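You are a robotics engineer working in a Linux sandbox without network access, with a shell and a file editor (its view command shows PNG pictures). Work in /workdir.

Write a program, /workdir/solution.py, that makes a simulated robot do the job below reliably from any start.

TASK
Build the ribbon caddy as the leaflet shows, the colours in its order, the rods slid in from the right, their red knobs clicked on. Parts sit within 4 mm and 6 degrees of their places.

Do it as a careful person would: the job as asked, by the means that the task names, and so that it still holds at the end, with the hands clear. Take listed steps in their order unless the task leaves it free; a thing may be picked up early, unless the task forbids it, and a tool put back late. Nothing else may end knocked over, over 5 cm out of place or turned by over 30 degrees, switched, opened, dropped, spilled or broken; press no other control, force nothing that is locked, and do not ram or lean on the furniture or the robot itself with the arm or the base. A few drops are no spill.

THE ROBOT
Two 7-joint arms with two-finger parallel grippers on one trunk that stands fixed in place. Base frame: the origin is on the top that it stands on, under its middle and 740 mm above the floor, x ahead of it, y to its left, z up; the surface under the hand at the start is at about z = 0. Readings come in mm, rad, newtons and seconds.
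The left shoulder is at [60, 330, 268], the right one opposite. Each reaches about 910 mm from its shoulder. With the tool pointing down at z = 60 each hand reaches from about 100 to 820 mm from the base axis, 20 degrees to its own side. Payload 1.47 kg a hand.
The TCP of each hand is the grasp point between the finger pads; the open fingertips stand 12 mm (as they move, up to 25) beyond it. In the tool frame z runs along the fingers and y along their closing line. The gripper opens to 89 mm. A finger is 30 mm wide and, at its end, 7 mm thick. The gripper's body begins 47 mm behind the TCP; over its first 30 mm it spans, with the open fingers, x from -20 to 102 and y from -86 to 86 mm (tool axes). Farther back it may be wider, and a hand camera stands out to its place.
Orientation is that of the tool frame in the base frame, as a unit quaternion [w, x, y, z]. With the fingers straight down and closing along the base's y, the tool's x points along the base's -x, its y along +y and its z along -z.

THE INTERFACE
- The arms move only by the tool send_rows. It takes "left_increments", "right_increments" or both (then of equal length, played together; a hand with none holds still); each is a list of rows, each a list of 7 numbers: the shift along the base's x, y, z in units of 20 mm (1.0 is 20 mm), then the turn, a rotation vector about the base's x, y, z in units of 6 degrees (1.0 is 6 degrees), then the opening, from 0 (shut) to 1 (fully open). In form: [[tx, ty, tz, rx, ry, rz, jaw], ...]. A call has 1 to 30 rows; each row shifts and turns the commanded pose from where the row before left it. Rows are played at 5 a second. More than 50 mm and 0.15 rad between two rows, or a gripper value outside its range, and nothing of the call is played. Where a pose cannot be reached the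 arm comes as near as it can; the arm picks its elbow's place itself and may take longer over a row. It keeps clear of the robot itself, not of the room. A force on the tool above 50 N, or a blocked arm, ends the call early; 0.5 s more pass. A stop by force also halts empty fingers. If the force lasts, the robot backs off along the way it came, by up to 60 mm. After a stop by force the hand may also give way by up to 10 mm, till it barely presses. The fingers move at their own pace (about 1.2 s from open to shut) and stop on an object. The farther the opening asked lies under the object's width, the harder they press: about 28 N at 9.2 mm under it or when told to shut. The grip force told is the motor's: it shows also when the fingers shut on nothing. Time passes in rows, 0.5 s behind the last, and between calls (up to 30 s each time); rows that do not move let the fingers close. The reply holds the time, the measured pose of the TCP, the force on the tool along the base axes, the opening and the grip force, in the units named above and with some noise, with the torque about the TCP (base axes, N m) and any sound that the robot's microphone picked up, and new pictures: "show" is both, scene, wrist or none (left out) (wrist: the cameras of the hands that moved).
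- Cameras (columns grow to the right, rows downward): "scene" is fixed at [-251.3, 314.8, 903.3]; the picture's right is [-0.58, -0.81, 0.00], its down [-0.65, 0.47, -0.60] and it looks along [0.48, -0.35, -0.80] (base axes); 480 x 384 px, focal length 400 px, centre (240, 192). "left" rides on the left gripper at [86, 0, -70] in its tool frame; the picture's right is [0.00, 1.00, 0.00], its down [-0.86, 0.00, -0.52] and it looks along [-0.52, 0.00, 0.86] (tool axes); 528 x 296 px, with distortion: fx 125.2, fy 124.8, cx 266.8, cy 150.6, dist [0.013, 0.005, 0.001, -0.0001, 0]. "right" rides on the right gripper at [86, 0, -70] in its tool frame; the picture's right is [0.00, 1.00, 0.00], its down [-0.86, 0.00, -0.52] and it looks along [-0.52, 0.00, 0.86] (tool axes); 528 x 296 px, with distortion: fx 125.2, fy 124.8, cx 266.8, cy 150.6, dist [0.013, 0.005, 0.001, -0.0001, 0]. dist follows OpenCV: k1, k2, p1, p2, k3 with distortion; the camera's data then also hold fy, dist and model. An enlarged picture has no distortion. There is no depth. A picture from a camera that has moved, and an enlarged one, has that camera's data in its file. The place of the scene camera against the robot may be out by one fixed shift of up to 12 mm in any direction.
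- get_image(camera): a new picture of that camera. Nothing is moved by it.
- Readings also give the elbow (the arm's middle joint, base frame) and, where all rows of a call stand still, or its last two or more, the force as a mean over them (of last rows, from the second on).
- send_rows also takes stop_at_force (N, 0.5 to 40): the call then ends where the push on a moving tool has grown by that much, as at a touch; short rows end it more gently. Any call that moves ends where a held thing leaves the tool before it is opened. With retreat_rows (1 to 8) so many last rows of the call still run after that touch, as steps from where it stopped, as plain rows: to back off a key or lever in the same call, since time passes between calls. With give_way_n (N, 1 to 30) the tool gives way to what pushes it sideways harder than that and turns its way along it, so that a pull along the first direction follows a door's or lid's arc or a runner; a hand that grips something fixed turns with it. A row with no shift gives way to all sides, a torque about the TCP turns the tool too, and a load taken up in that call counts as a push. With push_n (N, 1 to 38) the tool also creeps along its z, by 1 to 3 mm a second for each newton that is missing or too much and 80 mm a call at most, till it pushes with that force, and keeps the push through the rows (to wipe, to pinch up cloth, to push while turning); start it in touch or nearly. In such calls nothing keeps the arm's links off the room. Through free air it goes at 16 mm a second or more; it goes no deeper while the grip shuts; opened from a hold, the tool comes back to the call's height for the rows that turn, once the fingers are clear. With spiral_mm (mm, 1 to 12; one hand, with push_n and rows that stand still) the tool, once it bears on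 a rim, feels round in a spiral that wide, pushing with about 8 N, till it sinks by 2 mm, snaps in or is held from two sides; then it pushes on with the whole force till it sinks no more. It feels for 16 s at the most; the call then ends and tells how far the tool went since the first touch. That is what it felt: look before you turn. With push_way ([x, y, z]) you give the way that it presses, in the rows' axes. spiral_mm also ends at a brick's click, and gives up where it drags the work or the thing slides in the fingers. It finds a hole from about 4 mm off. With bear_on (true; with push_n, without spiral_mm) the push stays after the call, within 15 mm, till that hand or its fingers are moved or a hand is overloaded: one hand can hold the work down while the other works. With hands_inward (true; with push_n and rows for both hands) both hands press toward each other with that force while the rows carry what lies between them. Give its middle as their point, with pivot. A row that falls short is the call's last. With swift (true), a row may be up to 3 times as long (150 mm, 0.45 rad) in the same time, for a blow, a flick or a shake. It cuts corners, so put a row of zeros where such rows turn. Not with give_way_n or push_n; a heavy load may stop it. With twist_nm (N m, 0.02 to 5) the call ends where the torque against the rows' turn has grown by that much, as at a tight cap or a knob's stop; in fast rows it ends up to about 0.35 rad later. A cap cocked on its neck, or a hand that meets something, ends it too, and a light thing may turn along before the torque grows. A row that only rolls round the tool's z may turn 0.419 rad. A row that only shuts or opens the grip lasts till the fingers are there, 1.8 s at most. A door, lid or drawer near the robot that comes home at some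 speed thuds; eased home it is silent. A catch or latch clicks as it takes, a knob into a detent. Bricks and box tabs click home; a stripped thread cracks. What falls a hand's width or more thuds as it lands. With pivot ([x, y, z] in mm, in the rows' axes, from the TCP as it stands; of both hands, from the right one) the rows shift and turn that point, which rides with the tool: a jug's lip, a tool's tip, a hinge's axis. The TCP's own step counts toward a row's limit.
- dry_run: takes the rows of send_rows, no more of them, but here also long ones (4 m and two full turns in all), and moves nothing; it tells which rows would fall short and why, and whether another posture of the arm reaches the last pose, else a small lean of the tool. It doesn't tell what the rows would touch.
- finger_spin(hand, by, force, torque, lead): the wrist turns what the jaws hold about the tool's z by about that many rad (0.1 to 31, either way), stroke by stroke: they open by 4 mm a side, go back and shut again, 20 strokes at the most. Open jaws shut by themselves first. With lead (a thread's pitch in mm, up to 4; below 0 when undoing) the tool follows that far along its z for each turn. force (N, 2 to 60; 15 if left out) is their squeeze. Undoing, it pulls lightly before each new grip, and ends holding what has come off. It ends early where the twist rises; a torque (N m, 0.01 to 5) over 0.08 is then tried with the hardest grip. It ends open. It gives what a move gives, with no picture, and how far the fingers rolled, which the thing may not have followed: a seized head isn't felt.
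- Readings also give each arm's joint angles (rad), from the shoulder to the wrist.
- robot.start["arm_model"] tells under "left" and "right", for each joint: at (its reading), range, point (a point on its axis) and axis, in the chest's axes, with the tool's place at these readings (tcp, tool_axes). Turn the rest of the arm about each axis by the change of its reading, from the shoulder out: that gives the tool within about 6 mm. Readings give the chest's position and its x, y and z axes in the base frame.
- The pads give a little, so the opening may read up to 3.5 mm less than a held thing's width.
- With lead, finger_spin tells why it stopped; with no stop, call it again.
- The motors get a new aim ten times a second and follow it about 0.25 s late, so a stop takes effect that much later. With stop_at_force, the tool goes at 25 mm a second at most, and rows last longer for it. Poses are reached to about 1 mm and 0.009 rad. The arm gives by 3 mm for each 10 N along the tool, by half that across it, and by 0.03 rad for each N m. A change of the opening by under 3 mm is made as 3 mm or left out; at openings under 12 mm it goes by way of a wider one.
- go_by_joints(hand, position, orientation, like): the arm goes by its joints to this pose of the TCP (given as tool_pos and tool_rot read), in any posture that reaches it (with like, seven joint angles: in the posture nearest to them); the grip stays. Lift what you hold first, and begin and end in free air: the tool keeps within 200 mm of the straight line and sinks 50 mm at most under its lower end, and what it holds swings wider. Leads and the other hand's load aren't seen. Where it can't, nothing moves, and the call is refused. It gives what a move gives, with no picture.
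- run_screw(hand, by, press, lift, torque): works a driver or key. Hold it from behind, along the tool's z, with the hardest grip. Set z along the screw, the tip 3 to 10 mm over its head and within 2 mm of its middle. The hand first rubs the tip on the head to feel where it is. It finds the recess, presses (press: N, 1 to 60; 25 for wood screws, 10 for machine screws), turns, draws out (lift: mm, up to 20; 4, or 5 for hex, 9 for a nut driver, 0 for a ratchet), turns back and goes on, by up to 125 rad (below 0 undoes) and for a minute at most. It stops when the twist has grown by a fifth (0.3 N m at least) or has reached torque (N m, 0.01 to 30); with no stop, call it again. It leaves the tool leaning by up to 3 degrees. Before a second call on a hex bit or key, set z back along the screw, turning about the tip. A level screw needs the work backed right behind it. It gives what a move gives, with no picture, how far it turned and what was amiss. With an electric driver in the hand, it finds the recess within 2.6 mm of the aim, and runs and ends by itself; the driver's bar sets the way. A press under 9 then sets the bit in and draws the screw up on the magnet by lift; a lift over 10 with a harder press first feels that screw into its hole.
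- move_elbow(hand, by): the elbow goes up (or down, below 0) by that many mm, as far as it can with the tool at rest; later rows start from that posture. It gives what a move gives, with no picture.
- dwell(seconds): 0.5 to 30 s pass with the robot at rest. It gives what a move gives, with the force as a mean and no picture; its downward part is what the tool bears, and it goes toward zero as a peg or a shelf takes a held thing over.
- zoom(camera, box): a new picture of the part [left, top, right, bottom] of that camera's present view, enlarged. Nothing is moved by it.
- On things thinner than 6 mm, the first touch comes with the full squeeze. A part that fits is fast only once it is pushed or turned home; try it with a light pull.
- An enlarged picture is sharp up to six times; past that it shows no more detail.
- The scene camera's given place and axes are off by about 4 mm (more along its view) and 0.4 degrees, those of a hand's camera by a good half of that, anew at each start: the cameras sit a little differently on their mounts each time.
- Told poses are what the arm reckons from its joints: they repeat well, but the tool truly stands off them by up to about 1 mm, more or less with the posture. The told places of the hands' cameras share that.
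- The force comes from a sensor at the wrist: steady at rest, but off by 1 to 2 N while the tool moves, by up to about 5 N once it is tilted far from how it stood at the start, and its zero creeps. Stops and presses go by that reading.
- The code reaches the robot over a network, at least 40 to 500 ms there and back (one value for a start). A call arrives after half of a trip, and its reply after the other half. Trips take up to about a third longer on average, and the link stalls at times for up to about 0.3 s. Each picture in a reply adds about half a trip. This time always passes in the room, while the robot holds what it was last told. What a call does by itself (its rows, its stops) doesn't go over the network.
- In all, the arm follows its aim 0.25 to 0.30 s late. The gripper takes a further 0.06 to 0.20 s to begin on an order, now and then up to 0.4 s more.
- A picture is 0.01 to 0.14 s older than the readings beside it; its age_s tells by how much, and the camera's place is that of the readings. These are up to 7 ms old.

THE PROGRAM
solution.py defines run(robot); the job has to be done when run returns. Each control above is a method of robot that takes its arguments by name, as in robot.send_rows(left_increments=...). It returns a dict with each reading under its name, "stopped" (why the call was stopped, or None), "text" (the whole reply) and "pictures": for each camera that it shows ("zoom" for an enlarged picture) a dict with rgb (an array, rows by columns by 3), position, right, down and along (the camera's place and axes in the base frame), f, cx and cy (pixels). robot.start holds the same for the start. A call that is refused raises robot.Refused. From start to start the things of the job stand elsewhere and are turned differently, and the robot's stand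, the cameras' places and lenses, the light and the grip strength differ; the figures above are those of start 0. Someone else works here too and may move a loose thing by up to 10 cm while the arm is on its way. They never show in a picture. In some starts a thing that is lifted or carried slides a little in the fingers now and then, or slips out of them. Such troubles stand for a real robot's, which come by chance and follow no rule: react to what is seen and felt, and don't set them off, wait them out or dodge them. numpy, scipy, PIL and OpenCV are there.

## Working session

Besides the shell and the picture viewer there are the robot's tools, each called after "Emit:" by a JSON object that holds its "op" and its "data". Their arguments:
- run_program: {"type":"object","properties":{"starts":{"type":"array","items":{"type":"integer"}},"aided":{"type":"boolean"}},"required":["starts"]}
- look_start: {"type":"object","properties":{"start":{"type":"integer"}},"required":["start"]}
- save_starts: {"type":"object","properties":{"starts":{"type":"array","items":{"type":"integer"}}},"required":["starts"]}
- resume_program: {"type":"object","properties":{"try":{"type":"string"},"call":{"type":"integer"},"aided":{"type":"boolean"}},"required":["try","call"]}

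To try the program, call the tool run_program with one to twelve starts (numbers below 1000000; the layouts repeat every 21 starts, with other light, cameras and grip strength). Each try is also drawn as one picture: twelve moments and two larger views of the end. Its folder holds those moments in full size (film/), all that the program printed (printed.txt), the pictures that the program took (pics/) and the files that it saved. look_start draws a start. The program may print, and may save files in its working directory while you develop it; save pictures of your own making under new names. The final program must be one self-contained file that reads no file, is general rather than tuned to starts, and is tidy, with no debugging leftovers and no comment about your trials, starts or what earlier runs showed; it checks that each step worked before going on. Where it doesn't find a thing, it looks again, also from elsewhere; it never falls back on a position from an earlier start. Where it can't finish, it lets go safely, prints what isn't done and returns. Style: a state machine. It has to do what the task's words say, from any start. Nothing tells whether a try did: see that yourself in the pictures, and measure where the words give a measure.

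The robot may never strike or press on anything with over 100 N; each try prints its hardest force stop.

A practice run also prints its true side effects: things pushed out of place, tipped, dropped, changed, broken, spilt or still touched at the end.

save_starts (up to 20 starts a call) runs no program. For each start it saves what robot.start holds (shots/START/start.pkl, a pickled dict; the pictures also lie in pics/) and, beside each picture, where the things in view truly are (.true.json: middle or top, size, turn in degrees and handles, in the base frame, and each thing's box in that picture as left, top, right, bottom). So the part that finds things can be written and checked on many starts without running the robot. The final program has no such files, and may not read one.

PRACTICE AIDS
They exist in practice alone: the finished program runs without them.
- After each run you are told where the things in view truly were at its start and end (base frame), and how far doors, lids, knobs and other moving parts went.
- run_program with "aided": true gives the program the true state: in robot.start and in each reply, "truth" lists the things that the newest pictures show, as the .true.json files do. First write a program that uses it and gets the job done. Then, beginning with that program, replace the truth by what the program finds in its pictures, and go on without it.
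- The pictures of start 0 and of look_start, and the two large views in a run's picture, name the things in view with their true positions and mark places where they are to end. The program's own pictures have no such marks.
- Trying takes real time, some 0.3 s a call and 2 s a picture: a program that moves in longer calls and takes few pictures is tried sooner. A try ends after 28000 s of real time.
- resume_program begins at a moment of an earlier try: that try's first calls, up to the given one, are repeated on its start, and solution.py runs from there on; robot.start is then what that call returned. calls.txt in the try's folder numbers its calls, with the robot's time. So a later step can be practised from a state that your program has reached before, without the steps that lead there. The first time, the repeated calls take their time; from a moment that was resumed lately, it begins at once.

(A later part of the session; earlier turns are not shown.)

```bash
cd /workdir && cat src/40_view.py src/45_find.py
```

```text
# ---------------------------------------------------------------------------
# Pictures: colours, outlines and the fitting of poses
# ---------------------------------------------------------------------------

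# A colour is told by its tint (log red over blue, log green over the two), once the camera's cast is taken
# out, and by its log brightness over the table's.
TABLE_TINT = np.array([-0.1, 0.0])
# name: hue (the tint's direction), (least, most) strength of the tint, tolerance across it, (least, most) brightness
COLOURS = {
    "table": (180, (0.01, 0.22), 0.06, (-1.0, 0.8)),
    "cream": (6, (0.01, 0.25), 0.06, (-1.2, 1.0)),
    "beech": (7, (0.27, 0.62), 0.05, (-0.7, 1.0)),
    "shaded beech": (7, (0.25, 0.65), 0.06, (-1.8, 1.0)),
    "oak": (1, (0.38, 1.20), 0.10, (-1.6, 0.8)),
    "walnut": (-4, (0.15, 0.72), 0.07, (-2.2, -0.25)),
    "label": (-29, (0.35, 1.70), 0.16, (-2.4, 0.6)),
    "red": (-29, (0.62, 1.90), 0.17, (-1.8, 0.8)),
    "rosy": (-25, (0.12, 1.90), 0.17, (-2.5, 0.9)),
    "orange": (2, (0.92, 2.10), 0.16, (-1.2, 0.9)),
    "yellow": (19, (0.70, 2.30), 0.17, (-1.4, 0.9)),
    "green": (94, (0.28, 1.10), 0.22, (-1.8, 0.6)),
    "teal": (154, (0.40, 1.80), 0.20, (-1.8, 0.6)),
    "blue": (189, (0.42, 1.50), 0.16, (-2.0, 0.6)),
    "purple": (251, (0.28, 1.00), 0.18, (-2.0, 0.6)),
    "pink": (-44, (0.22, 0.72), 0.11, (-1.2, 0.9)),
    "white": (6, (0.01, 0.28), 0.08, (-0.9, 1.0)),
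    "black": (-3, (-0.05, 0.36), 0.10, (-4.0, -0.72)),
}


def tints(rgb):
    level = np.log(np.asarray(rgb, np.float32) + 6)
    red, green, blue = np.moveaxis(level, -1, 0)
    return np.stack([red - blue, green - (red + blue) / 2, level.max(-1)], -1)


def table_tint(rgb):
    """The tint and brightness of the table, which is the bluest of the pale things in a picture."""
    values = tints(cv2.blur(rgb, (3, 3))[::3, ::3]).reshape(-1, 3)
    pale = (np.abs(values[:, 0]) < 0.6) & (np.abs(values[:, 1]) < 0.15) & (values[:, 2] > np.log(60))
    values = values[pale] if pale.sum() > 50 else values
    least, most = np.percentile(values[:, 0], [8, 40])
    return np.median(values[(values[:, 0] >= least) & (values[:, 0] <= most)], axis=0)


def within(value, least, most, softness):
    return np.clip(0.5 + np.minimum(value - least, most - value) / softness, 0, 1)


def camera_pose(picture):
    pose = shift(picture["position"])
    axes = np.c_[picture["right"], picture["down"], picture["along"]]
    pose[:3, :3] = Rotation.from_matrix(axes).as_matrix()
    return pose


class Offset:
    """How a camera truly stands off its told pose, with the doubt about that along and about its axes."""

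    MOUNT, POSTURE = (1.5, 1.5, 2.0, 0.2, 0.2, 0.2), (1.0, 1.0, 1.0, 0.1, 0.1, 0.1)

    def __init__(self, spread):
        self.pose, self.doubt = np.eye(4), np.diag(np.square(spread))


class View:
    """An enlarged picture from a hand's camera, with the grippers as they stood."""

    def __init__(self, picture, arm, offset=None):
        self.arm, self.rgb = arm, np.ascontiguousarray(picture["rgb"])
        self.smooth = cv2.GaussianBlur(self.rgb.astype(np.float32), (0, 0), 0.7)
        self.focal, self.centre = picture["f"], np.array([picture["cx"], picture["cy"]]) - 0.5
        self.told_camera = camera_pose(picture)
        self.offset = offset or Offset(Offset.POSTURE)
        self.brightness = table_tint(self.rgb)[2]
        self.grippers = [arm.gripper(), arm.other.gripper()]

    @property
    def camera(self):
        return self.told_camera @ self.arm.mount.pose @ self.offset.pose

    def project(self, points):
        """Pixels and depths of points; those behind the camera land far outside the picture."""
        local = apply(inverse(self.camera), points)
        depth = np.maximum(local[..., 2], 1e-3)
        return self.focal * local[..., :2] / depth[..., None] + self.centre, depth

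    def rays(self, pixels):
        return np.c_[(pixels - self.centre) / self.focal, np.ones(len(pixels))] @ self.camera[:3, :3].T

    def shows(self, pixels, border=0):
        return ((pixels >= border) & (pixels <= np.array(self.rgb.shape[1::-1]) - 1 - border)).all(-1)

    def sample(self, pixels):
        """The colours at a two-dimensional array of pixels."""
        pixels = np.clip(pixels, -10, 2000).astype(np.float32)
        return cv2.remap(self.smooth, pixels, None, cv2.INTER_LINEAR, borderMode=cv2.BORDER_REPLICATE)

    def likeness(self, rgb, colour):
        """From 0 to 1: how well these values of the picture agree with the colour."""
        hue, (least, most), across, (darkest, brightest) = COLOURS[colour]
        values = tints(rgb)
        seen = values[..., :2] - (self.arm.table_tint - TABLE_TINT)
        way = turn(Z, hue)[:2, 0]
        return (within(seen @ way, least, most, 0.03 + 0.12 * most)
                * within(seen @ (-way[1], way[0]), -across, across, 0.6 * across)
                * within(values[..., 2] - self.brightness, darkest, brightest, 0.25))

    def unhidden(self, points, things):
        """Which points no gripper and none of the things hides."""
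        free = np.ones(len(points), bool)
        for thing in self.grippers + list(things):
            free &= thing.hit(place(self.camera), points) > 0.995
        return free

    def open_pixels(self, things):
        """1 where the picture shows the room and 0 where it shows a gripper or one of the things."""
        height, width = self.rgb.shape[:2]
        pixels = np.mgrid[2:height:4, 2:width:4][::-1].transpose(1, 2, 0)
        free = self.unhidden(place(self.camera) + 1000 * self.rays(pixels.reshape(-1, 2)), things)
        return cv2.resize(free.reshape(pixels.shape[:2]).astype(np.float32), (width, height))

    def surface(self, thing, others):
        """How well the picture agrees with the thing's colour, at a spread of the spots where the thing should show."""
        eye, points = place(self.camera), apply(thing.pose, thing.shape.inner)
        points = eye + np.minimum(thing.hit(eye, points), 1)[:, None] * (points - eye)
        points = points[np.linalg.norm(apply(inverse(thing.pose), points)[:, 1:], axis=1) >= thing.shape.hub]
        pixels = self.project(points)[0]
        pixels = pixels[self.shows(pixels) & self.unhidden(points, [other for other in others if other is not thing])]
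        return self.likeness(self.sample(pixels[None])[0], thing.colour) if len(pixels) else np.zeros(0)

    def outline(self, thing, others):
        """Points of the thing's outline that should show here, with their pixels, outward normals and mm a pixel."""
        shape, eye = thing.shape, place(self.camera)
        sight = shape.points - apply(inverse(thing.pose), eye)
        rim = ((shape.first_faces * sight).sum(1) < 0) != ((shape.second_faces * sight).sum(1) < 0)
        outward = unit(np.cross(shape.tangents[rim], sight[rim]))
        outward *= np.sign((outward * (shape.first_faces + shape.second_faces)[rim]).sum(1))[:, None]
        points, outward = apply(thing.pose, shape.points[rim]), outward @ thing.pose[:3, :3].T
        pixels, depth = self.project(points)
        along = unit(self.project(points + shape.tangents[rim] @ thing.pose[:3, :3].T)[0] - pixels)
        normals = along[:, ::-1] * (1, -1)
        normals *= np.sign((normals * (self.project(points + outward)[0] - pixels)).sum(1))[:, None]
        keep = self.shows(pixels, 4) & np.isinf(thing.hit(eye, points + 0.3 * outward))
        keep &= np.isinf(thing.hit(eye, points + 1.5 * outward))
        for side in (-1.0, 1.0):
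            keep[keep] = self.unhidden((points + side * outward)[keep], others)
        return points[keep], pixels[keep], normals[keep], depth[keep] / self.focal

    def edges(self, pixels, normals, reach, colour):
        """How far out along each normal the colour ends, within reach, in pixels; NaN where it does not."""
        span = int(min(reach.max(), 60)) + 5
        steps = np.arange(-span, span + 0.1, 0.5)
        lines = pixels[:, None] + steps[None, :, None] * normals[:, None]
        along = (normals[:, ::-1] * (1, -1))[:, None]
        profile = np.mean([self.sample(lines + k * along) for k in (-1.5, 0, 1.5)], axis=0)
        like = ndimage.uniform_filter1d(self.likeness(profile, colour), 3, axis=1)
        slope = np.linalg.norm(ndimage.gaussian_filter1d(profile, 1.5, axis=1, order=1), axis=2)
        before, after = np.roll(slope, 1, 1), np.roll(slope, -1, 1)
        score = np.roll(like, 5, 1) * (1.25 - np.roll(like, -5, 1)) * np.sqrt(np.maximum(slope - 0.5, 0))
        score *= (slope >= before) & (slope > after) & (np.abs(steps) <= np.minimum(reach, span - 4)[:, None])
        best = (np.arange(len(pixels)), (score * (1 - 0.5 * (steps / reach[:, None]) ** 2)).argmax(1))
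        fine = 0.25 * (after - before)[best] / np.maximum((2 * slope - before - after)[best], 1e-6)
        return np.where(score[best] > 0.25, steps[best[1]] + fine, np.nan)


class Match:
    """A thing's outline in one view, each point paired with the plane of sight through the edge found for it."""

    def __init__(self, view, thing, others, reach):
        self.view, self.thing = view, thing
        points, pixels, normals, scale = view.outline(thing, [other for other in others if other is not thing])
        self.expected = len(points)
        out = view.edges(pixels, normals, np.maximum(reach / scale, 2.0), thing.edge_colour) if len(points) else scale
        found = np.isfinite(out)
        pixels, normals = (pixels + out[:, None] * normals)[found], normals[found]
        planes = unit(np.cross(view.rays(pixels), view.rays(pixels + normals[:, ::-1] * (1, -1))))
        self.points = apply(inverse(thing.pose), points[found])
        self.planes = planes @ view.camera[:3, :3]
        self.noise = 0.1 + 0.5 * scale[found]

    def misses(self):
        """The points and the planes' normals in the base frame, and how far each point is off its plane."""
        points, planes = apply(self.thing.pose, self.points), self.planes @ self.view.camera[:3, :3].T
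        return points, planes, ((points - place(self.view.camera)) * planes).sum(1)


SWELL = 0.25


def twist_pose(twist):
    return shift(twist[:3]) @ spin(np.radians(twist[3:]))


def twist_slopes(frame, points, planes):
    """How the misses grow with shifts along and turns about the axes of a frame."""
    axes = frame[:3, :3]
    return np.c_[planes @ axes, np.radians(np.cross(points - place(frame), planes) @ axes)]


def fit(doubts, views, others=(), reach=6.0, offsets=()):
    """Move things till their outlines lie on the edges in the views.

    doubts holds for each thing the covariance of its pose, along and about its own axes through its middle. The
    given offsets of cameras are corrected as well. Gives for each thing the share of its outline that was found
    where it now stands.
    """
    unknowns = [*doubts, *offsets]
    columns = {one: slice(6 * k, 6 * k + 6) for k, one in enumerate(unknowns)}
    total = np.zeros(6 * len(unknowns))
    doubt = block_diag(*doubts.values(), *(offset.doubt for offset in offsets))
    stiffness = np.linalg.inv(doubt + 1e-8 * np.eye(len(total)))
    reaches = [reach] + [reach * 0.55 ** k for k in range(8) if reach * 0.55 ** k > 1.5] + [1.5]
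    for width in reaches:
        matches = [Match(view, thing, others, width) for view in views for thing in doubts]
        for softness in (0.5 * width, 0.25 * width, 0.1 * width, 0.0):
            normal, pull = stiffness.copy(), stiffness @ total
            for match in matches:
                points, planes, miss = match.misses()
                slopes = np.zeros((len(miss), len(total)))
                frame = match.thing.pose @ shift(match.thing.shape.middle)
                slopes[:, columns[match.thing]] = twist_slopes(frame, points, planes)
                for offset in (match.view.offset, match.view.arm.mount):
                    if offset in columns:
                        slopes[:, columns[offset]] = -twist_slopes(match.view.camera, points, planes)
                weight = 1 / (1 + (miss / (match.noise + softness)) ** 2) / (2 * match.noise) ** 2
                # Blur may swell or shrink a whole outline a little, which must not pass for a change of distance.
                swell, firmness = weight @ slopes, weight.sum() + 1 / SWELL ** 2
                normal += slopes.T @ (weight[:, None] * slopes) - np.outer(swell, swell) / firmness
                pull += slopes.T @ (weight * miss) - swell * (weight @ miss) / firmness
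            step = -np.linalg.solve(normal, pull)
            total += step
            for thing in doubts:
                middle = thing.shape.middle
                thing.pose = thing.pose @ shift(middle) @ twist_pose(step[columns[thing]]) @ shift(-middle)
            for offset in offsets:
                offset.pose = offset.pose @ twist_pose(step[columns[offset]])
    return {thing: sum((np.abs(m.misses()[2]) < 0.4 + 2 * m.noise).sum() for m in matches if m.thing is thing)
            / max(sum(m.expected for m in matches if m.thing is thing), 20) for thing in doubts}


def fill(thing, views, others):
    """The share of the thing's visible surface that has its colour."""
    values = np.concatenate([view.surface(thing, others) for view in views])
    return float(values.sum() / max(len(values), 10))


# ---------------------------------------------------------------------------
# Finding things on the table
# ---------------------------------------------------------------------------

def plane_doubt(normal, within_plane, across, tilt, turns=True):
    """The doubt, along and about a thing's axes, if it can only slide and turn in the plane with this normal."""
    along = np.outer(normal, normal)
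    flat = np.eye(3) - along
    twist = within_plane if turns else tilt
    return block_diag(within_plane ** 2 * flat + across ** 2 * along, tilt ** 2 * flat + twist ** 2 * along)


def level_doubt(thing, within_plane=6.0, across=0.5, tilt=0.0):
    return plane_doubt(thing.pose[2, :3], within_plane, across, tilt)


class Chart:
    """A map of part of the table as from above, merged from several views."""

    CELL = 2.0

    def __init__(self, views, low, high, screens=()):
        """The screens are things that hide the table and are left out of the map."""
        self.views = views
        self.grid = np.mgrid[low[0]:high[0]:self.CELL, low[1]:high[1]:self.CELL, 0:1][..., 0].transpose(1, 2, 0)
        self.open = [view.open_pixels(screens) for view in views]

    def layer(self, colour, height):
        """How much each cell looks like the colour in all the views, were it at this height."""
        points = self.grid + height * Z
        total, weights = np.zeros(points.shape[:2]), np.full(points.shape[:2], 1e-4)
        for view, open_pixels in zip(self.views, self.open):
            pixels = np.clip(view.project(points)[0], -10, 2000).astype(np.float32)
            weight = cv2.remap(open_pixels, pixels, None, cv2.INTER_NEAREST)
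            weight = weight * unit(points - place(view.camera))[..., 2] ** 4
            like = view.likeness(view.smooth, colour).astype(np.float32)
            total += weight * cv2.remap(like, pixels, None, cv2.INTER_LINEAR, borderMode=cv2.BORDER_REPLICATE)
            weights += weight
        return (total / weights).astype(np.float32) ** 2

    def spots(self, shape, colour, stance, height, count):
        """The poses, best first, where a slice through the shape in this stance best matches the colour."""
        layer = self.layer(colour, height)
        centred = shift(-apply(stance, shape.middle) * (1, 1, 0)) @ stance
        half = int(shape.radius / self.CELL) + 8
        cells = np.mgrid[-half:half + 1, -half:half + 1, 0:1][..., 0].transpose(1, 2, 0) * self.CELL + height * Z
        inside = shape.holds(apply(inverse(centred), cells))
        away = ndimage.distance_transform_edt(~inside) * self.CELL
        ring = (away > 3) & (away < 13)
        stencil = (inside / inside.sum() - 0.7 * ring / ring.sum()).astype(np.float32)
        best, best_yaw = np.zeros_like(layer), np.zeros_like(layer)
        for yaw in np.arange(0, 180, np.clip(300 / shape.radius, 2.5, 15)):
            turned = cv2.warpAffine(stencil, cv2.getRotationMatrix2D((half, half), yaw, 1), stencil.shape)
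            score = cv2.filter2D(layer, -1, turned, borderType=cv2.BORDER_CONSTANT)
            best_yaw[score > best] = yaw
            best = np.maximum(best, score)
        spots = []
        yaws = (0, 180) if shape.radius > 50 else (0, 40, -40, 90, 180)
        while len(spots) < len(yaws) * count and best.max() > 0.15:
            cell = np.unravel_index(best.argmax(), best.shape)
            level = flat_pose(*self.grid[cell][:2], best_yaw[cell])
            spots += [level @ turn(Z, yaw) @ centred for yaw in yaws]
            extent = np.abs(cells[inside][:, :2]).max(0) + 8
            best[(np.abs(apply(inverse(level), self.grid)[..., :2]) < extent).all(-1)] = 0
        return spots

    def nearest_views(self, point):
        showing = [view for view in self.views if view.shows(view.project(point)[0])]
        return sorted(showing, key=lambda view: np.linalg.norm(place(view.camera) - point))[:3]

    def merit(self, thing, others, reach):
        """Fit the thing on its level, and tell from 0 to 1 how well the pictures bear it out."""
        views = self.nearest_views(thing.middle())
        if not views:
            return 0.0
        return fit({thing: level_doubt(thing)}, views, others, reach)[thing] * fill(thing, views, others)

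    def find(self, thing, stances, count, others=()):
        """Up to count places where the thing may be, best first: each a merit, a pose and a stance."""
        found, before = [], thing.pose
        for stance in stances:
            for pose in self.spots(thing.shape, thing.colour, stance.pose, stance.height, count + 2):
                thing.pose = pose
                found.append((self.merit(thing, others, 8), thing.pose, stance))
        thing.pose = before
        distinct, rivals = [], [other for other in others if other is not thing]
        for merit, pose, stance in sorted(found, key=lambda entry: -entry[0]):
            inner = apply(pose, thing.shape.inner)
            if all(other.shape.holds(apply(inverse(other.pose), inner)).mean() < 0.15 for other in rivals):
                distinct.append((merit, pose, stance))
                rivals.append(Thing(thing.name, thing.shape, pose=pose))
        return distinct[:count]
```

```bash
cd /workdir && cat src/50_arm.py src/55_room.py
```

```text
# ---------------------------------------------------------------------------
# The robot: readings, moves and pictures
# ---------------------------------------------------------------------------

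CARRY_HEIGHT = 108.0


def hover_over(tool, rise):
    """Where the open fingers come from and go back to: higher by rise, in the plane of their pads."""
    closing = tool[:3, 1]
    way = Z - closing * closing[2] - 0.5 * tool[:3, 2]
    return shift(way * rise / way[2]) @ tool


class Setback(Exception):
    """A step did not work; the state machine decides what to do about it."""


class Refusal(Setback):
    """The robot refused a call and did not move."""


class Lost(Setback):
    """Things are not where they were believed to be, so the table has to be looked over again."""

    def __init__(self, what, how):
        super().__init__(f"the {what.name} {how}")


class Arm:
    """One arm with its gripper and its camera."""

    def __init__(self, robot, side):
        start = robot.start
        self.robot, self.side = robot, side
        self.kinematics = Kinematics(start["arm_model"][side], np.round(start["chest position"]))
        self.outward = np.sign(self.kinematics.shoulder[1])
        x, y, _ = self.kinematics.shoulder + (150, self.outward * 280, 0)
        self.parked = next(self.kinematics.postures(tool_down(x, y, 360, self.outward * 90)))
        self.other = None
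        self.load = None
        self.clicked = False
        self._read(start)
        self.opening = self.width
        self.lens = start["pictures"][side]
        self.picture_size = np.array(self.lens["rgb"].shape[1::-1], float)
        self.told_mount = inverse(self.pose) @ camera_pose(self.lens)
        self.mount = Offset(Offset.MOUNT)
        self.table_tint = TABLE_TINT

    def _read(self, reply):
        w, x, y, z = reply[self.side + "_tool_rot"]
        self.pose = shift(reply[self.side + "_tool_pos"])
        self.pose[:3, :3] = Rotation.from_quat([x, y, z, w]).as_matrix()
        self.joints = np.array(reply[self.side + "_joint angles"])
        self.width = reply[self.side + "_width"]
        self.force = np.array(reply[self.side + "_contact_force"])
        self.moment = np.array(reply[self.side + "_moment"])
        if self.load:
            self.load.pose = self.pose @ self.load.in_hand

    def call(self, control, **arguments):
        """Use a control of the robot and take the readings of both arms from its reply."""
        try:
            reply = getattr(self.robot, control)(**arguments)
        except self.robot.Refused as refusal:
            raise Refusal(f"{control} was refused: {refusal}") from refusal
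        self._read(reply)
        self.other._read(reply)
        self.clicked |= bool(re.search(r"heard:.*(snap|click)", reply["text"]))
        for arm in (self, self.other):
            if arm.load and arm.width < arm.load.grip.width - 5:
                part, arm.load = arm.load, None
                raise Lost(part, "slipped out of the fingers")
        return reply

    def gripper(self):
        return Thing("gripper", gripper_shape(round(self.width)), pose=self.pose)

    def rest(self, seconds=0.5):
        return self.call("dwell", seconds=seconds)

    def rows(self, start, end, speed):
        """Equal rows along the straight line between two poses."""
        way, rotvec = place(end) - place(start), rotvec_between(start, end)
        count = int(np.clip(np.ceil(max(np.linalg.norm(way) / (speed / 5), np.linalg.norm(rotvec) / 0.06)), 1, 28))
        return [[*(way / count / 20).tolist(), *(np.degrees(rotvec) / count / 6).tolist(), self._jaw()]] * count

    def still_rows(self, count):
        return [[0.0] * 6 + [self._jaw()]] * count

    def _jaw(self):
        return float(np.clip(self.opening / FULL_OPENING, 0, 1))

    def play(self, rows, **options):
        return self.call("send_rows", **{self.side + "_increments": rows}, **options)

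    def glide(self, target, speed=100.0, **options):
        """Go straight to the target; tells why the move was stopped, or None."""
        return self.play(self.rows(self.pose, target, speed) + self.still_rows(2), **options)["stopped"]

    def move(self, target, speed=100.0):
        """Go straight to the target through free air."""
        for _ in range(2):
            stopped = self.glide(target, speed)
            if stopped:
                break
            if distance(self.pose, target) < 3 and angle_between(self.pose, target) < 2:
                return
        raise Setback(f"the {self.side} hand did not get there: {stopped or 'out of reach'}")

    def settle(self, target):
        """Go straight to the target through free air and take out what error remains."""
        self.move(target, 60.0)
        for _ in range(3):
            if distance(self.pose, target) < 0.3 and angle_between(self.pose, target) < 0.15:
                return
            self.glide(between(self.pose, target, 0.7))

    def feel(self, target, force, speed=15.0):
        """Go towards the target till the tool meets this force; tells by how far it stopped short."""
        way = unit(place(target) - place(self.pose))
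        self.glide(target, speed, stop_at_force=force)
        return float((place(target) - place(self.pose)) @ way)

    def thread(self, poses, force):
        """Follow poses from the first, where the tool stands, unless it meets this force; tells if it got through."""
        for start, end in itertools.pairwise(poses):
            start = shift(0.5 * (place(self.pose) - place(start))) @ start
            if self.play(self.rows(start, end, 20.0) + self.still_rows(1), stop_at_force=force)["stopped"]:
                return False
        return True

    def press_against_other(self, way, most):
        """Push this way, giving to sideways forces while the other hand stands its ground, till there is a click."""
        other, stand, unloaded = self.other, self.other.pose, self.force
        for _ in range(25):
            force = self.force - unloaded
            if self.clicked or -force @ way > most:
                return
            steps = {self: 2.5 * way + 0.2 * (force - way * (force @ way)), other: place(stand) - place(other.pose)}
            self.call("send_rows", **{arm.side + "_increments": arm.rows(np.eye(4), shift(step), 100.0)
                                      + arm.still_rows(4) for arm, step in steps.items()})

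    def ease(self, way):
        """Give way to the push that the tool feels along this way."""
        give = 0.4 * np.clip(self.force @ way - 1, 0, 35)
        self.play(self.rows(np.eye(4), shift(give * way), 40.0) + self.still_rows(2))

    def withdraw(self, way):
        """Back off this way from what the shut fingers push, then rise clear."""
        self.ease(way)
        self.move(shift(10 * way) @ self.pose, 40.0)
        self.move(hover_over(self.pose, 80))

    def let_go(self, pose):
        """Leave the load where it now rests, at this pose, and rise clear of it."""
        part, self.load = self.load, None
        part.pose = pose
        self.set_opening(part.grip.width + 5)
        self.move(hover_over(self.pose, CARRY_HEIGHT - part.lowest()))

    def get_clear(self):
        """Rise from among the things on the table, with the load if there is one and with nothing else."""
        if self.load:
            rise = CARRY_HEIGHT - self.load.lowest()
            if rise > 3:
                self.move(shift(0, 0, rise) @ self.pose, 50.0)
        elif self.pose[2, 3] < CARRY_HEIGHT + 20:
            if self.opening < self.width - 3:
                self.set_opening(self.width + 6)
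            self.move(hover_over(self.pose, CARRY_HEIGHT + 35 - self.pose[2, 3]), 50.0)

    def search(self, way):
        """Feel round for the opening that the load has missed, and press it in."""
        self.play(self.still_rows(10), push_n=6, push_way=way.tolist(), spiral_mm=2.5)

    def set_opening(self, width):
        self.opening = width
        self.play(self.still_rows(4))

    def swing(self, joints, piece=1.3):
        """Go to a posture along the straight line between joint angles; in shorter pieces where one is refused."""
        pieces = int(np.abs(joints - self.joints)[:6].max() / piece) + 1 + (piece < 1)
        for posture in np.linspace(self.joints, joints, pieces + 1)[1:]:
            pose = self.kinematics.tool_pose(posture)
            x, y, z, w = Rotation.from_matrix(pose[:3, :3]).as_quat().tolist()
            try:
                stopped = self.call("go_by_joints", hand=self.side, position=place(pose).tolist(),
                                    orientation=[w, x, y, z], like=posture.tolist())["stopped"]
            except Refusal:
                if piece > 0.2:
                    self.swing(posture, piece / 3)
                else:
                    self.move(pose)
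            else:
                if stopped:
                    raise Setback(stopped)

    def pixels(self, points, pose):
        """Roughly where the hand's camera would show these points, with the tool at this pose."""
        local = apply(inverse(pose @ self.told_mount), np.atleast_2d(points))
        return self.lens["f"] * local[:, :2] / np.maximum(local[:, 2:], 10) + (self.lens["cx"], self.lens["cy"])

    def look(self, points, border=1.15, offset=None):
        """A picture from the hand's camera, enlarged as far as it still shows all these points."""
        pixels, size = self.pixels(points, self.pose), self.picture_size
        low, high = np.clip(pixels.min(0), 0, size), np.clip(pixels.max(0), 0, size)
        half = size / 2 * np.clip(border * ((high - low) / size).max(), 1 / 6, 0.9)
        middle = np.clip((low + high) / 2, half, size - half)
        try:
            reply = self.robot.zoom(camera=self.side, box=np.r_[middle - half, middle + half].tolist())
        except self.robot.Refused as refusal:
            raise Refusal(f"zoom was refused: {refusal}") from refusal
        return View(reply["pictures"]["zoom"], self, offset)


# ---------------------------------------------------------------------------
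# Keeping clear: which postures are free, and the ways between them
# ---------------------------------------------------------------------------

class Room:
    """The two arms and what stands on the table."""

    SWIVELS = (0.0, 0.5, -0.5)
    TRAVEL_GAP = 14.0

    def __init__(self, robot):
        self.left, self.right = self.arms = Arm(robot, "left"), Arm(robot, "right")
        self.left.other, self.right.other = self.right, self.left
        self.things, self.furniture = [], []

    def known(self):
        return [thing for thing in self.things + self.furniture if thing.pose is not None]

    def loads(self):
        return [arm.load for arm in self.arms if arm.load]

    def gap(self, balls, spare=(), table=True):
        """The least room between the balls and the table or what stands on it, other than the spared things."""
        least = (balls[:, 2] - balls[:, 3]).min() if table else 100.0
        for thing in self.known():
            if thing not in (*spare, *self.loads()):
                if (np.linalg.norm(balls[:, :3] - thing.middle(), axis=1) - balls[:, 3]).min() < (
                        least + thing.shape.radius):
                    least = min(least, thing.gap(balls))
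        return least

    def hand_fits(self, pose, width, spare=(), may_touch=False):
        """Whether the hand has room to work at this pose."""
        return (self.gap(moved_balls(pose, body_balls(width)), spare) > 5
                and self.gap(moved_balls(pose, finger_balls(width)), spare) > (-5 if may_touch else 0.3))

    @staticmethod
    def arm_balls(arm, joints):
        """The balls of the links, and those of the hand with what it holds."""
        links, tool = arm.kinematics.balls(joints)
        hand = hand_balls(arm.width)
        if arm.load:
            hand = np.vstack([hand, moved_balls(arm.load.in_hand, arm.load.shape.balls)])
        return links, moved_balls(tool, hand)

    def own_slack(self, arm, joints):
        """The room to spare between the arm and itself, the post and the things on the table."""
        links, hand = self.arm_balls(arm, joints)
        forearm = np.vstack(links[4:])
        camera = moved_balls(arm.kinematics.tool_pose(joints), CAMERA_BALL)
        fixed = np.vstack([POST_BALLS, arm.other.kinematics.links[0]])
        return min(ball_gap(hand, np.vstack(links[:4])) - 15, ball_gap(np.vstack(links[5:]), np.vstack(links[:2])) - 15,
                   ball_gap(camera, forearm) - 15, ball_gap(np.vstack([*links[2:], hand]), fixed) - 20,
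                   ball_gap(hand, links[0]) - 27, self.gap(forearm) - 25)

    def mutual_slack(self, arm, joints, other_joints):
        """The room to spare between the two arms."""
        links, hand = self.arm_balls(arm, joints)
        other_links, other_hand = self.arm_balls(arm.other, other_joints)
        return ball_gap(np.vstack([*links[1:], hand]), np.vstack([*other_links[1:], other_hand])) - 25

    def slack(self, arm, joints):
        """The room to spare all round, were the arm to pass through this posture at speed."""
        return min(self.gap(self.arm_balls(arm, joints)[1]) - self.TRAVEL_GAP, self.own_slack(arm, joints),
                   self.mutual_slack(arm, joints, arm.other.joints))

    def reach(self, arm, poses):
        """Postures in which the arm can pass straight through these poses, or None."""
        kinematics = arm.kinematics
        for swivel in self.SWIVELS:
            for joints in kinematics.postures(poses[-1], swivel):
                postures = []
                for pose in poses[::-1]:
                    joints = kinematics.follow(joints, pose)
                    if joints is None or min(self.own_slack(arm, joints),
                                             self.mutual_slack(arm, joints, arm.other.parked)) < 3:
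                        break
                    postures.insert(0, joints)
                else:
                    return postures
        return None

    @staticmethod
    def detours(arm, goal):
        """Postures by way of which the arm may get to the goal: lifted ones first, then ones drawn by chance."""
        kinematics, ends, chance = arm.kinematics, (arm.joints, goal), np.random.default_rng(0)
        for joints in ends:
            lifted = kinematics.follow(joints, shift(0, 0, 110) @ kinematics.tool_pose(joints))
            if lifted is not None:
                yield lifted
        for joints in ends:
            yield np.r_[joints[0], -0.45, 0, 2.1, 0, 1.5, joints[6]]
        for spread in np.linspace(0.1, 0.6, 120):
            joints = ends[0] + chance.random(7) * (ends[1] - ends[0]) + chance.normal(0, spread, 7)
            joints[3] -= spread
            if kinematics.is_easy(joints):
                yield joints

    def route(self, arm, goal):
        """Postures that lead to the goal along free straight lines between joint angles, or None."""
        least = min(0.0, self.slack(arm, arm.joints) - 3)

        def is_open(start, end):
            count = int((np.abs(end - start) * (14, 14, 14, 14, 9, 9, 5)).max()) + 2
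            return all(self.slack(arm, joints) > least for joints in np.linspace(end, start, count))

        def way_to(stop, ways):
            shortest = sorted(ways, key=lambda way: np.abs(np.diff([*way, stop], axis=0)).sum())[:4]
            return next((way for way in shortest if is_open(way[-1], stop)), None)

        if not is_open(goal, goal):
            return None
        if is_open(arm.joints, goal):
            return [goal]
        trees = [[arm.joints]], [[goal]]
        for stop in self.detours(arm, goal):
            there, back = ways = [way_to(stop, tree) for tree in trees]
            if there and back:
                return [*there[1:], stop, *back[::-1]]
            for tree, way in zip(trees, ways):
                if way:
                    tree.append([*way, stop])
        return None

    def travel(self, arm, goal, then=()):
        """Go to a posture; the other arm first leaves if it is in the way of that or of the postures to come."""
        apart = all(self.mutual_slack(arm, joints, arm.other.joints) > 0 for joints in (goal, *then))
        route = self.route(arm, goal) if apart else None
        if route is None:
            self.park(arm.other)
            route = self.route(arm, goal)
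        self.drive(arm, route)

    def park(self, arm):
        self.drive(arm, self.route(arm, arm.parked))

    @staticmethod
    def drive(arm, route):
        if route is None:
            raise Setback(f"there is no free way for the {arm.side} arm")
        for joints in route:
            if np.abs(joints - arm.joints).max() > 0.02:
                arm.swing(joints)
```

```bash
cd /workdir && cat src/60_parts.py src/65_eyes.py
```

```text
# ---------------------------------------------------------------------------
# The parts, how they are gripped and where the leaflet puts them
# ---------------------------------------------------------------------------

class Grip:
    """A way to hold a part: the tool's pose in the part's frame, and the openings that go with it."""

    def __init__(self, point, yaw, lean, depth, width, room, penalty=0.0):
        """The fingertips go depth beyond the point; before and after, the fingers stand room wider than the part."""
        self.pose = tool_down(*point, yaw) @ turn(Y, lean) @ shift(0, 0, depth - fingertip(width - 2))
        self.width, self.opening, self.penalty = width, width + room, penalty


def corner_depth(reach, lean):
    """How deep a leaning finger goes if its lower corner is to get this far down."""
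    return (reach - 15 * abs(np.sin(np.radians(lean)))) / np.cos(np.radians(lean))


def end_grip(way, lean, flip, below, penalty):
    """A grip on a round end that is led along x, either way: the fingers stay behind x = 0 and go below the axis."""
    sine, cosine = np.sin(np.radians(lean)), np.cos(np.radians(lean))
    point = (-way * (2.5 + 15 * cosine), 0, 15 * sine - below)
    return Grip(point, 180 * flip, lean * way * (-1 if flip else 1), 0, 24, 14, penalty)


class Stance:
    """A way in which a part rests, the height at which it is then best told from above, and what it lies in."""

    def __init__(self, pose, height, holder=None):
        self.pose, self.height, self.holder = pose, height, holder


class Kind:
    """What the parts of one sort have in common."""

    def __init__(self, name, shape, grips, turns, stances, way=-Z, run=0.0, edge_colour=None):
        """The turns leave a part looking the same. It is laid out in the first of the stances, and may come to the
        others by a fall. It goes into its seat along way, over the length of run."""
        self.name, self.shape, self.grips, self.turns, self.stances = name, shape, grips, turns, stances
        self.way, self.run, self.edge_colour = way, run, edge_colour


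LEANS = (0, 15, -15, 30, -30, 45, -45)
HALF_TURNS = [np.eye(4), turn(Z, 180)]
ROLLS = [turn(X, angle) for angle in range(0, 360, 15)]

BASES = Kind(
    "base", BASE,
    grips=[Grip((0, row, 34), yaw, 0, 8.5, 53, 9) for row in (-ROW, ROW) for yaw in (0, 180)],
    turns=[np.eye(4)], stances=[Stance(np.eye(4), 22)])
PANELS = Kind(
    "end panel", PANEL,
    grips=[Grip((0, 0, 52), 90, lean, corner_depth(18, lean), 12, 16) for lean in LEANS],
    turns=HALF_TURNS, run=24,
    stances=[Stance(shift(0, 0, 6), 68, PANEL_RACK), Stance(np.eye(4), 62), Stance(shift(0, 0, 6) @ turn(Y, 90), 11)])
REELS = Kind(
    "reel", REEL,
    grips=[Grip((0, 0, 0), 0, lean, corner_depth(13, lean), 54, 10) for lean in LEANS]
    + [Grip((lean / 9, 0, 0), 0, -lean, corner_depth(13, lean), 54, 10, 5) for lean in (45, -45)]
    + [Grip((0, 0, 0), 90, 0, 0, 22, 8, 30)],
    turns=[half @ roll for half in HALF_TURNS for roll in ROLLS], run=30,
    stances=[Stance(shift(0, 0, 31), 46, TRAY), Stance(shift(0, 0, 27), 42), Stance(shift(0, 0, 11) @ turn(Y, 90), 21)])
RODS = Kind(
    "rod", ROD,
    grips=[end_grip(-1, lean, flip, below, 13 - below) for lean in (0, 15) for flip in (0, 1) for below in (13, 9)],
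    turns=ROLLS, way=-X, run=262, edge_colour="shaded beech",
    stances=[Stance(shift(0, 0, 17), 17, ROD_RACK), Stance(shift(0, 0, 12) @ turn(Y, -1.7), 8.5)])
KNOBS = Kind(
    "knob", KNOB,
    grips=[end_grip(1, lean, flip, below, penalty) for flip in (0, 1)
           for lean, below, penalty in ((30, 19, 0), (45, 21, 0), (60, 22, 0), (90, 15, 0), (0, 9, 20), (-30, 4, 40))],
    turns=ROLLS, way=X, run=36, edge_colour="rosy",
    stances=[Stance(turn(Y, 90), 13), Stance(shift(0, 0, 12), 14), Stance(shift(0, 0, 22) @ turn(Y, -90), 19)])
BARS = Kind(
    "slotted bar", BAR,
    grips=[Grip((x, 0, 24), 0, lean, corner_depth(depth + abs(lean) / 8, lean), 10, 14, 15 - depth)
           for x in (-19, 19) for lean in LEANS for depth in (15, 10)],
    turns=HALF_TURNS, run=45,
    stances=[Stance(np.eye(4), 20), Stance(shift(0, 0, 5) @ turn(X, 90), 9), Stance(shift(0, 0, 24) @ turn(X, 180), 14)])


class Part(Thing):
    """A part of the caddy. Its pose is None while it is not known, and follows the base while it has a seat."""

    def __init__(self, kind, colour, pose=None):
        super().__init__(f"{colour} {kind.name}" if kind is REELS else kind.name, kind.shape, colour, pose)
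        self.kind, self.edge_colour = kind, kind.edge_colour or colour
        self.in_hand = self.grip = None
        self.holder = Thing("holder", kind.stances[0].holder)

    @property
    def pose(self):
        return self.seat.pose if self.seat else self.loose_pose

    @pose.setter
    def pose(self, pose):
        self.seat, self.loose_pose = None, pose


class Spot:
    """A place to put a part down on the table."""

    def __init__(self, pose):
        self.pose, self.way, self.run = pose, -Z, 15.0


class Seat:
    """A place in the caddy for a part of this kind and colour."""

    def __init__(self, name, kind, colour, base, point):
        self.name, self.kind, self.colour, self.base, self.point = name, kind, colour, base, point
        self.run = kind.run

    @property
    def pose(self):
        return self.base.pose @ shift(self.point)

    @property
    def way(self):
        return self.base.pose[:3, :3] @ self.kind.way

    def shortfall(self, part):
        """How far the part has yet to go along the way in."""
        return float((place(self.pose) - place(part.pose)) @ self.way)

    def misfit(self, part, back=0.0):
        """By how many mm and degrees the part is off its place, or off the place that far back on the way in."""
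        pose = shift(-back * self.way) @ self.pose
        axes = 1 if len(self.kind.turns) > 2 else 3
        cosine = np.abs(np.diag(pose[:3, :3].T @ part.pose[:3, :3]))[:axes].min()
        return np.linalg.norm(part.middle() - apply(pose, part.shape.middle)), np.degrees(np.arccos(min(cosine, 1)))

    def has_entered(self, part):
        """Whether a rod or knob is so far in that it only needs pushing."""
        back = self.shortfall(part)
        return self.kind in (RODS, KNOBS) and -6 < back < self.run / 2 and self.misfit(part, back)[0] < 6


def leaflet_seats(base):
    """The seats in the order of the leaflet's steps, seen from the side of the base with the red label."""
    rows = (("back", 1, ("blue", "purple", "pink", "white", "black")),
            ("front", -1, ("red", "orange", "yellow", "green", "teal")))
    seats = [Seat(f"{end} panel", PANELS, "cream", base, (x, 0, 12)) for end, x in (("left", -109), ("right", 109))]
    seats += [Seat(f"{colour} reel", REELS, colour, base, (38 * k - 76, side * ROW, 51))
              for _, side, colours in rows for k, colour in enumerate(colours)]
    seats += [Seat(f"{row} rod", RODS, "beech", base, (115, side * ROW, 52.5)) for row, side, _ in rows]
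    seats += [Seat(f"{row} knob", KNOBS, "red", base, (-115, side * ROW, 52.5)) for row, side, _ in rows]
    return seats + [Seat(f"{row} bar", BARS, "walnut", base, (0, side * 80, 28)) for row, side, _ in rows]


# ---------------------------------------------------------------------------
# Looking: the survey of the table, the search for parts and close measurements
# ---------------------------------------------------------------------------

def around(azimuths, ranges):
    """Places for a camera relative to what it looks at, each with a cost: azimuths come with theirs."""
    return [(cost + (out + up) / 10, apply(turn(Z, azimuth), (out, 0, up)))
            for azimuth, cost in azimuths for out, up in ranges]


class Eyes:
    """Takes the hands' cameras to where they see best, and tells from their pictures where the parts are."""

    SURE, LIKELY, DOUBTFUL = 0.6, 0.4, 0.15

    def __init__(self, room):
        self.room, self.views = room, []
        self.low, self.high = np.array([-70.0, -860]), np.array([720.0, 860])
        upright = turn(Y, -90)
        self.screens = [Thing("post", POST, pose=upright)]
        self.screens += [Thing("column", COLUMN, pose=shift(*arm.kinematics.shoulder[:2]) @ upright)
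                         for arm in room.arms]

    def in_sight(self):
        """What may hide a part."""
        return self.screens + [thing for thing in self.room.known() if thing.colour]

    def chart(self, views, point=None, size=0.0):
        if point is None:
            return Chart(views, self.low, self.high, self.screens)
        return Chart(views, np.maximum(point[:2] - size, self.low), np.minimum(point[:2] + size, self.high),
                     self.screens)

    def go_and_see(self, point, places, watcher=None, then=()):
        """Take a free hand to the cheapest of the places from which it sees the point; gives that arm.

        A watcher keeps clear of the postures in then, which the other arm is about to take.
        """
        room, options = self.room, []
        for arm in [watcher] if watcher else [arm for arm in room.arms if not arm.load]:
            blinds = self.screens + [arm.other.gripper()]
            for cost, offset in places:
                if any(blind.hit(point + offset, point[None])[0] < 0.85 for blind in blinds):
                    continue
                for yaw in range(0, 360, 30):
                    tool = tool_down(*(point + offset), heading(offset) + yaw) @ shift(-place(arm.told_mount))
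                    pixel = arm.pixels(point, tool)[0] / arm.picture_size
                    to_fingers = unit(-offset) @ unit(place(tool) - point - offset)
                    if np.abs(pixel - 0.5).max() < 0.36 and pixel[1] < 0.55:
                        options.append((cost + 150 * max(to_fingers - 0.6, 0) + 100 * max(0.3 - pixel[1], 0)
                                        + (distance(tool, arm.pose) + angle_between(tool, arm.pose)) / 40, arm, tool))
        for _, arm, tool in sorted(options, key=lambda option: option[0]):
            joints = next(arm.kinematics.postures(tool), None) if room.gap(moved_balls(
                tool, hand_balls(arm.width))) > room.TRAVEL_GAP else None
            others = [arm.other.joints, *then] if watcher else [arm.other.parked]
            if joints is None or min(room.own_slack(arm, joints),
                                     *(room.mutual_slack(arm, joints, other) for other in others)) < 5:
                continue
            if not watcher or room.route(arm, joints):
                room.travel(arm, joints)
                arm.rest()
                return arm
        raise Setback("no hand can get to a place to look from")

    def survey(self):
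        """Picture the whole table from above, each hand its own side."""
        room, self.views = self.room, []
        for arm in room.arms:
            for x, y in ((360, 690), (230, 570), (400, 440), (290, 310), (190, 170), (400, 130), (240, 20)):
                out = arm.outward
                postures = room.reach(arm, [tool_down(x, out * (y - 86), 370, out * 90)])
                if postures:
                    room.travel(arm, postures[0])
                    arm.rest()
                    self.views.append(arm.look([(x, out * (y + 125), 0), (x, out * (y - 350), 0)], 1.0))
                    self.views[-1].grippers += [Thing("load", load.shape, pose=load.pose) for load in room.loads()]
            inner = [table_tint(view.rgb)[:2] for view in self.views
                     if view.arm is arm and abs(view.camera[1, 3]) < 450]
            arm.table_tint = np.median(inner, axis=0) if inner else arm.table_tint

    def find_furniture(self):
        """Find the table's ends and the leaflet, to keep both the search and the hands off them."""
        chart = self.chart(self.views)
        ys = chart.grid[0, :, 1][(chart.layer("table", 0) > 0.4).mean(0) > 0.25]
        if not len(ys):
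            raise Setback("the table was not recognised")
        self.low[1], self.high[1] = ys.min(), ys.max()
        self.room.furniture = [Thing("beyond the table", BEYOND_TABLE, pose=shift(0, y))
                               for y in (ys.min() - 470, ys.max() + 430)]
        paper = (chart.layer("cream", 8) > 0.4) & (chart.grid[..., 0] > 420)
        paper &= (chart.grid[..., 1] > ys.min() + 100) & (chart.grid[..., 1] < ys.max() - 100)
        labels, count = ndimage.label(ndimage.binary_closing(ndimage.binary_opening(paper, iterations=2), iterations=4))
        if count:
            cells = chart.grid[labels == 1 + np.bincount(labels.ravel())[1:].argmax()]
            front = cells[cells[:, 0] < cells[:, 0].min() + 50]
            pose = shift(front[:, 0].min(), (front[:, 1].min() + front[:, 1].max()) / 2)
            self.screens.append(Thing("leaflet", LEAFLET, pose=pose))
            self.room.furniture.append(self.screens[-1])

    def calibrate(self, base):
        """Learn how the cameras sit on their mounts, by turning each above the base."""
        room, views = self.room, []
        for arm in room.arms[::-1]:
            azimuth = heading(base.middle() - arm.kinematics.shoulder)
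            for yaw in (135, 45, -45, -135):
                postures = room.reach(arm, [tool_down(*base.middle()[:2], 230, azimuth + arm.outward * yaw)])
                if postures:
                    room.travel(arm, postures[0])
                    arm.rest()
                    views.append(arm.look(base.corners(), 1.08))
        mounts = [arm.mount for arm in room.arms]
        if fit({base: level_doubt(base, across=0)}, views, self.in_sight(), 8, mounts)[base] < 0.8:
            for mount in mounts:
                mount.pose = np.eye(4)
            raise Lost(base, "was not where it had been seen")

    def read_label(self, base):
        """Make the base's front the long side that bears the red label."""
        for half in sorted(HALF_TURNS, key=lambda half: (base.pose @ half)[0, 1]):
            pose = base.pose @ half
            front = heading(-pose[:3, 1])
            places = around([(front + off, abs(off)) for off in range(-60, 61, 20)], ((150, 200), (90, 200), (200, 260)))
            try:
                arm = self.go_and_see(apply(pose, (0, -95, 14)), places)
            except Setback:
                continue
            label = apply(pose, block(np.linspace(-20, 20, 15), (-95,), np.linspace(10.5, 17.5, 5)))
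            view = arm.look(label, 2.0)
            if view.likeness(view.sample(view.project(label)[0][None]), "label").mean() > 0.3:
                base.pose = pose
                return
        raise Lost(base, "shows no label")

    def close_views(self, point):
        """Two pictures of the surroundings of a point, from above and from opposite sides."""
        views, azimuths = [], [(azimuth, 0) for azimuth in range(0, 360, 45)]
        for _ in range(2):
            arm = self.go_and_see(point, around(azimuths, ((50, 240), (120, 260), (200, 300))))
            views.append(arm.look(point + block((-120, 120), (-120, 120), (0,)), 1.0))
            seen_from = heading(place(views[0].camera) - point)
            azimuths = [(seen_from + 180 + off, abs(off) / 4) for off in range(-120, 121, 30)]
        return views

    def is_still_there(self, part, chart):
        """Whether the survey shows the part where it is believed to be."""
        if part.seat:
            surface = [view.surface(part, self.in_sight()) for view in chart.nearest_views(part.middle())]
            return sum(map(len, surface)) < 30 or np.concatenate(surface).mean() > self.DOUBTFUL
        return part.pose is not None and chart.merit(part, self.in_sight(), 5) >= self.SURE

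    def find(self, part, chart):
        """Find the part in the survey, looking more closely at doubtful places; tells whether it was found."""
        stances = part.kind.stances
        for tried in [stances] if part.grip else [stances[:1], stances[1:]]:
            for merit, pose, stance in chart.find(part, tried, 2, self.in_sight()):
                if self.DOUBTFUL < merit and (merit < self.SURE or len(tried) > 1):
                    point = apply(pose, part.shape.middle)
                    closer = self.chart(self.close_views(point), point, part.shape.radius + 60)
                    merit, pose, stance = (closer.find(part, stances, 1, self.in_sight()) or [(0, None, None)])[0]
                if merit >= self.LIKELY:
                    part.pose = pose
                    if stance.holder and not part.grip:
                        part.holder.pose = pose
                    return True
        return False

    def confirm(self, part, views, reach):
        """Fit a part that should be resting in view."""
        others = self.in_sight()
        share = fit({part: level_doubt(part, reach)}, views, others, reach)[part]
        if share < 0.55 or fill(part, views, others) < 0.4:
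            raise Lost(part, "is not where it had been seen")

    def follow_slide(self, arm, views):
        """Fit the arm's load roughly; it may have slid or turned between the pads."""
        part, others, found = arm.load, self.in_sight(), []
        doubt = plane_doubt(part.in_hand[1, :3], 6.0, 0.5, 0.5, part.kind is not KNOBS)
        for angle, along, down in itertools.product((0, 9, -9), (0, 9, -9), (0, 9, 18, -9)):
            part.pose = arm.pose @ shift(along, 0, down) @ turn(Y, angle) @ part.in_hand
            merit = fit({part: doubt}, views, others, 7)[part] * fill(part, views, others) ** 0.5
            found.append((merit + 0.05 * (not found), part.pose))
            if merit > 0.9:
                break
        part.pose = max(found, key=lambda entry: entry[0])[1]

    def measure(self, part, base, doubt, views):
        """Fit the part and the base in the same pictures, so that the errors of the arms drop out.

        Tells whether the part was seen.
        """
        offsets = list(dict.fromkeys(view.offset for view in views))[1:]
        base.pose = flat_pose(*place(base.pose)[:2], heading(base.pose[:3, 0]))
        shares = fit({base: level_doubt(base, 2.0, 0.7, 0.15), part: doubt}, views, self.in_sight(), 5.0, offsets)
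        return min(shares.values()) > 0.55 and fill(part, views, self.in_sight()) > 0.25
```

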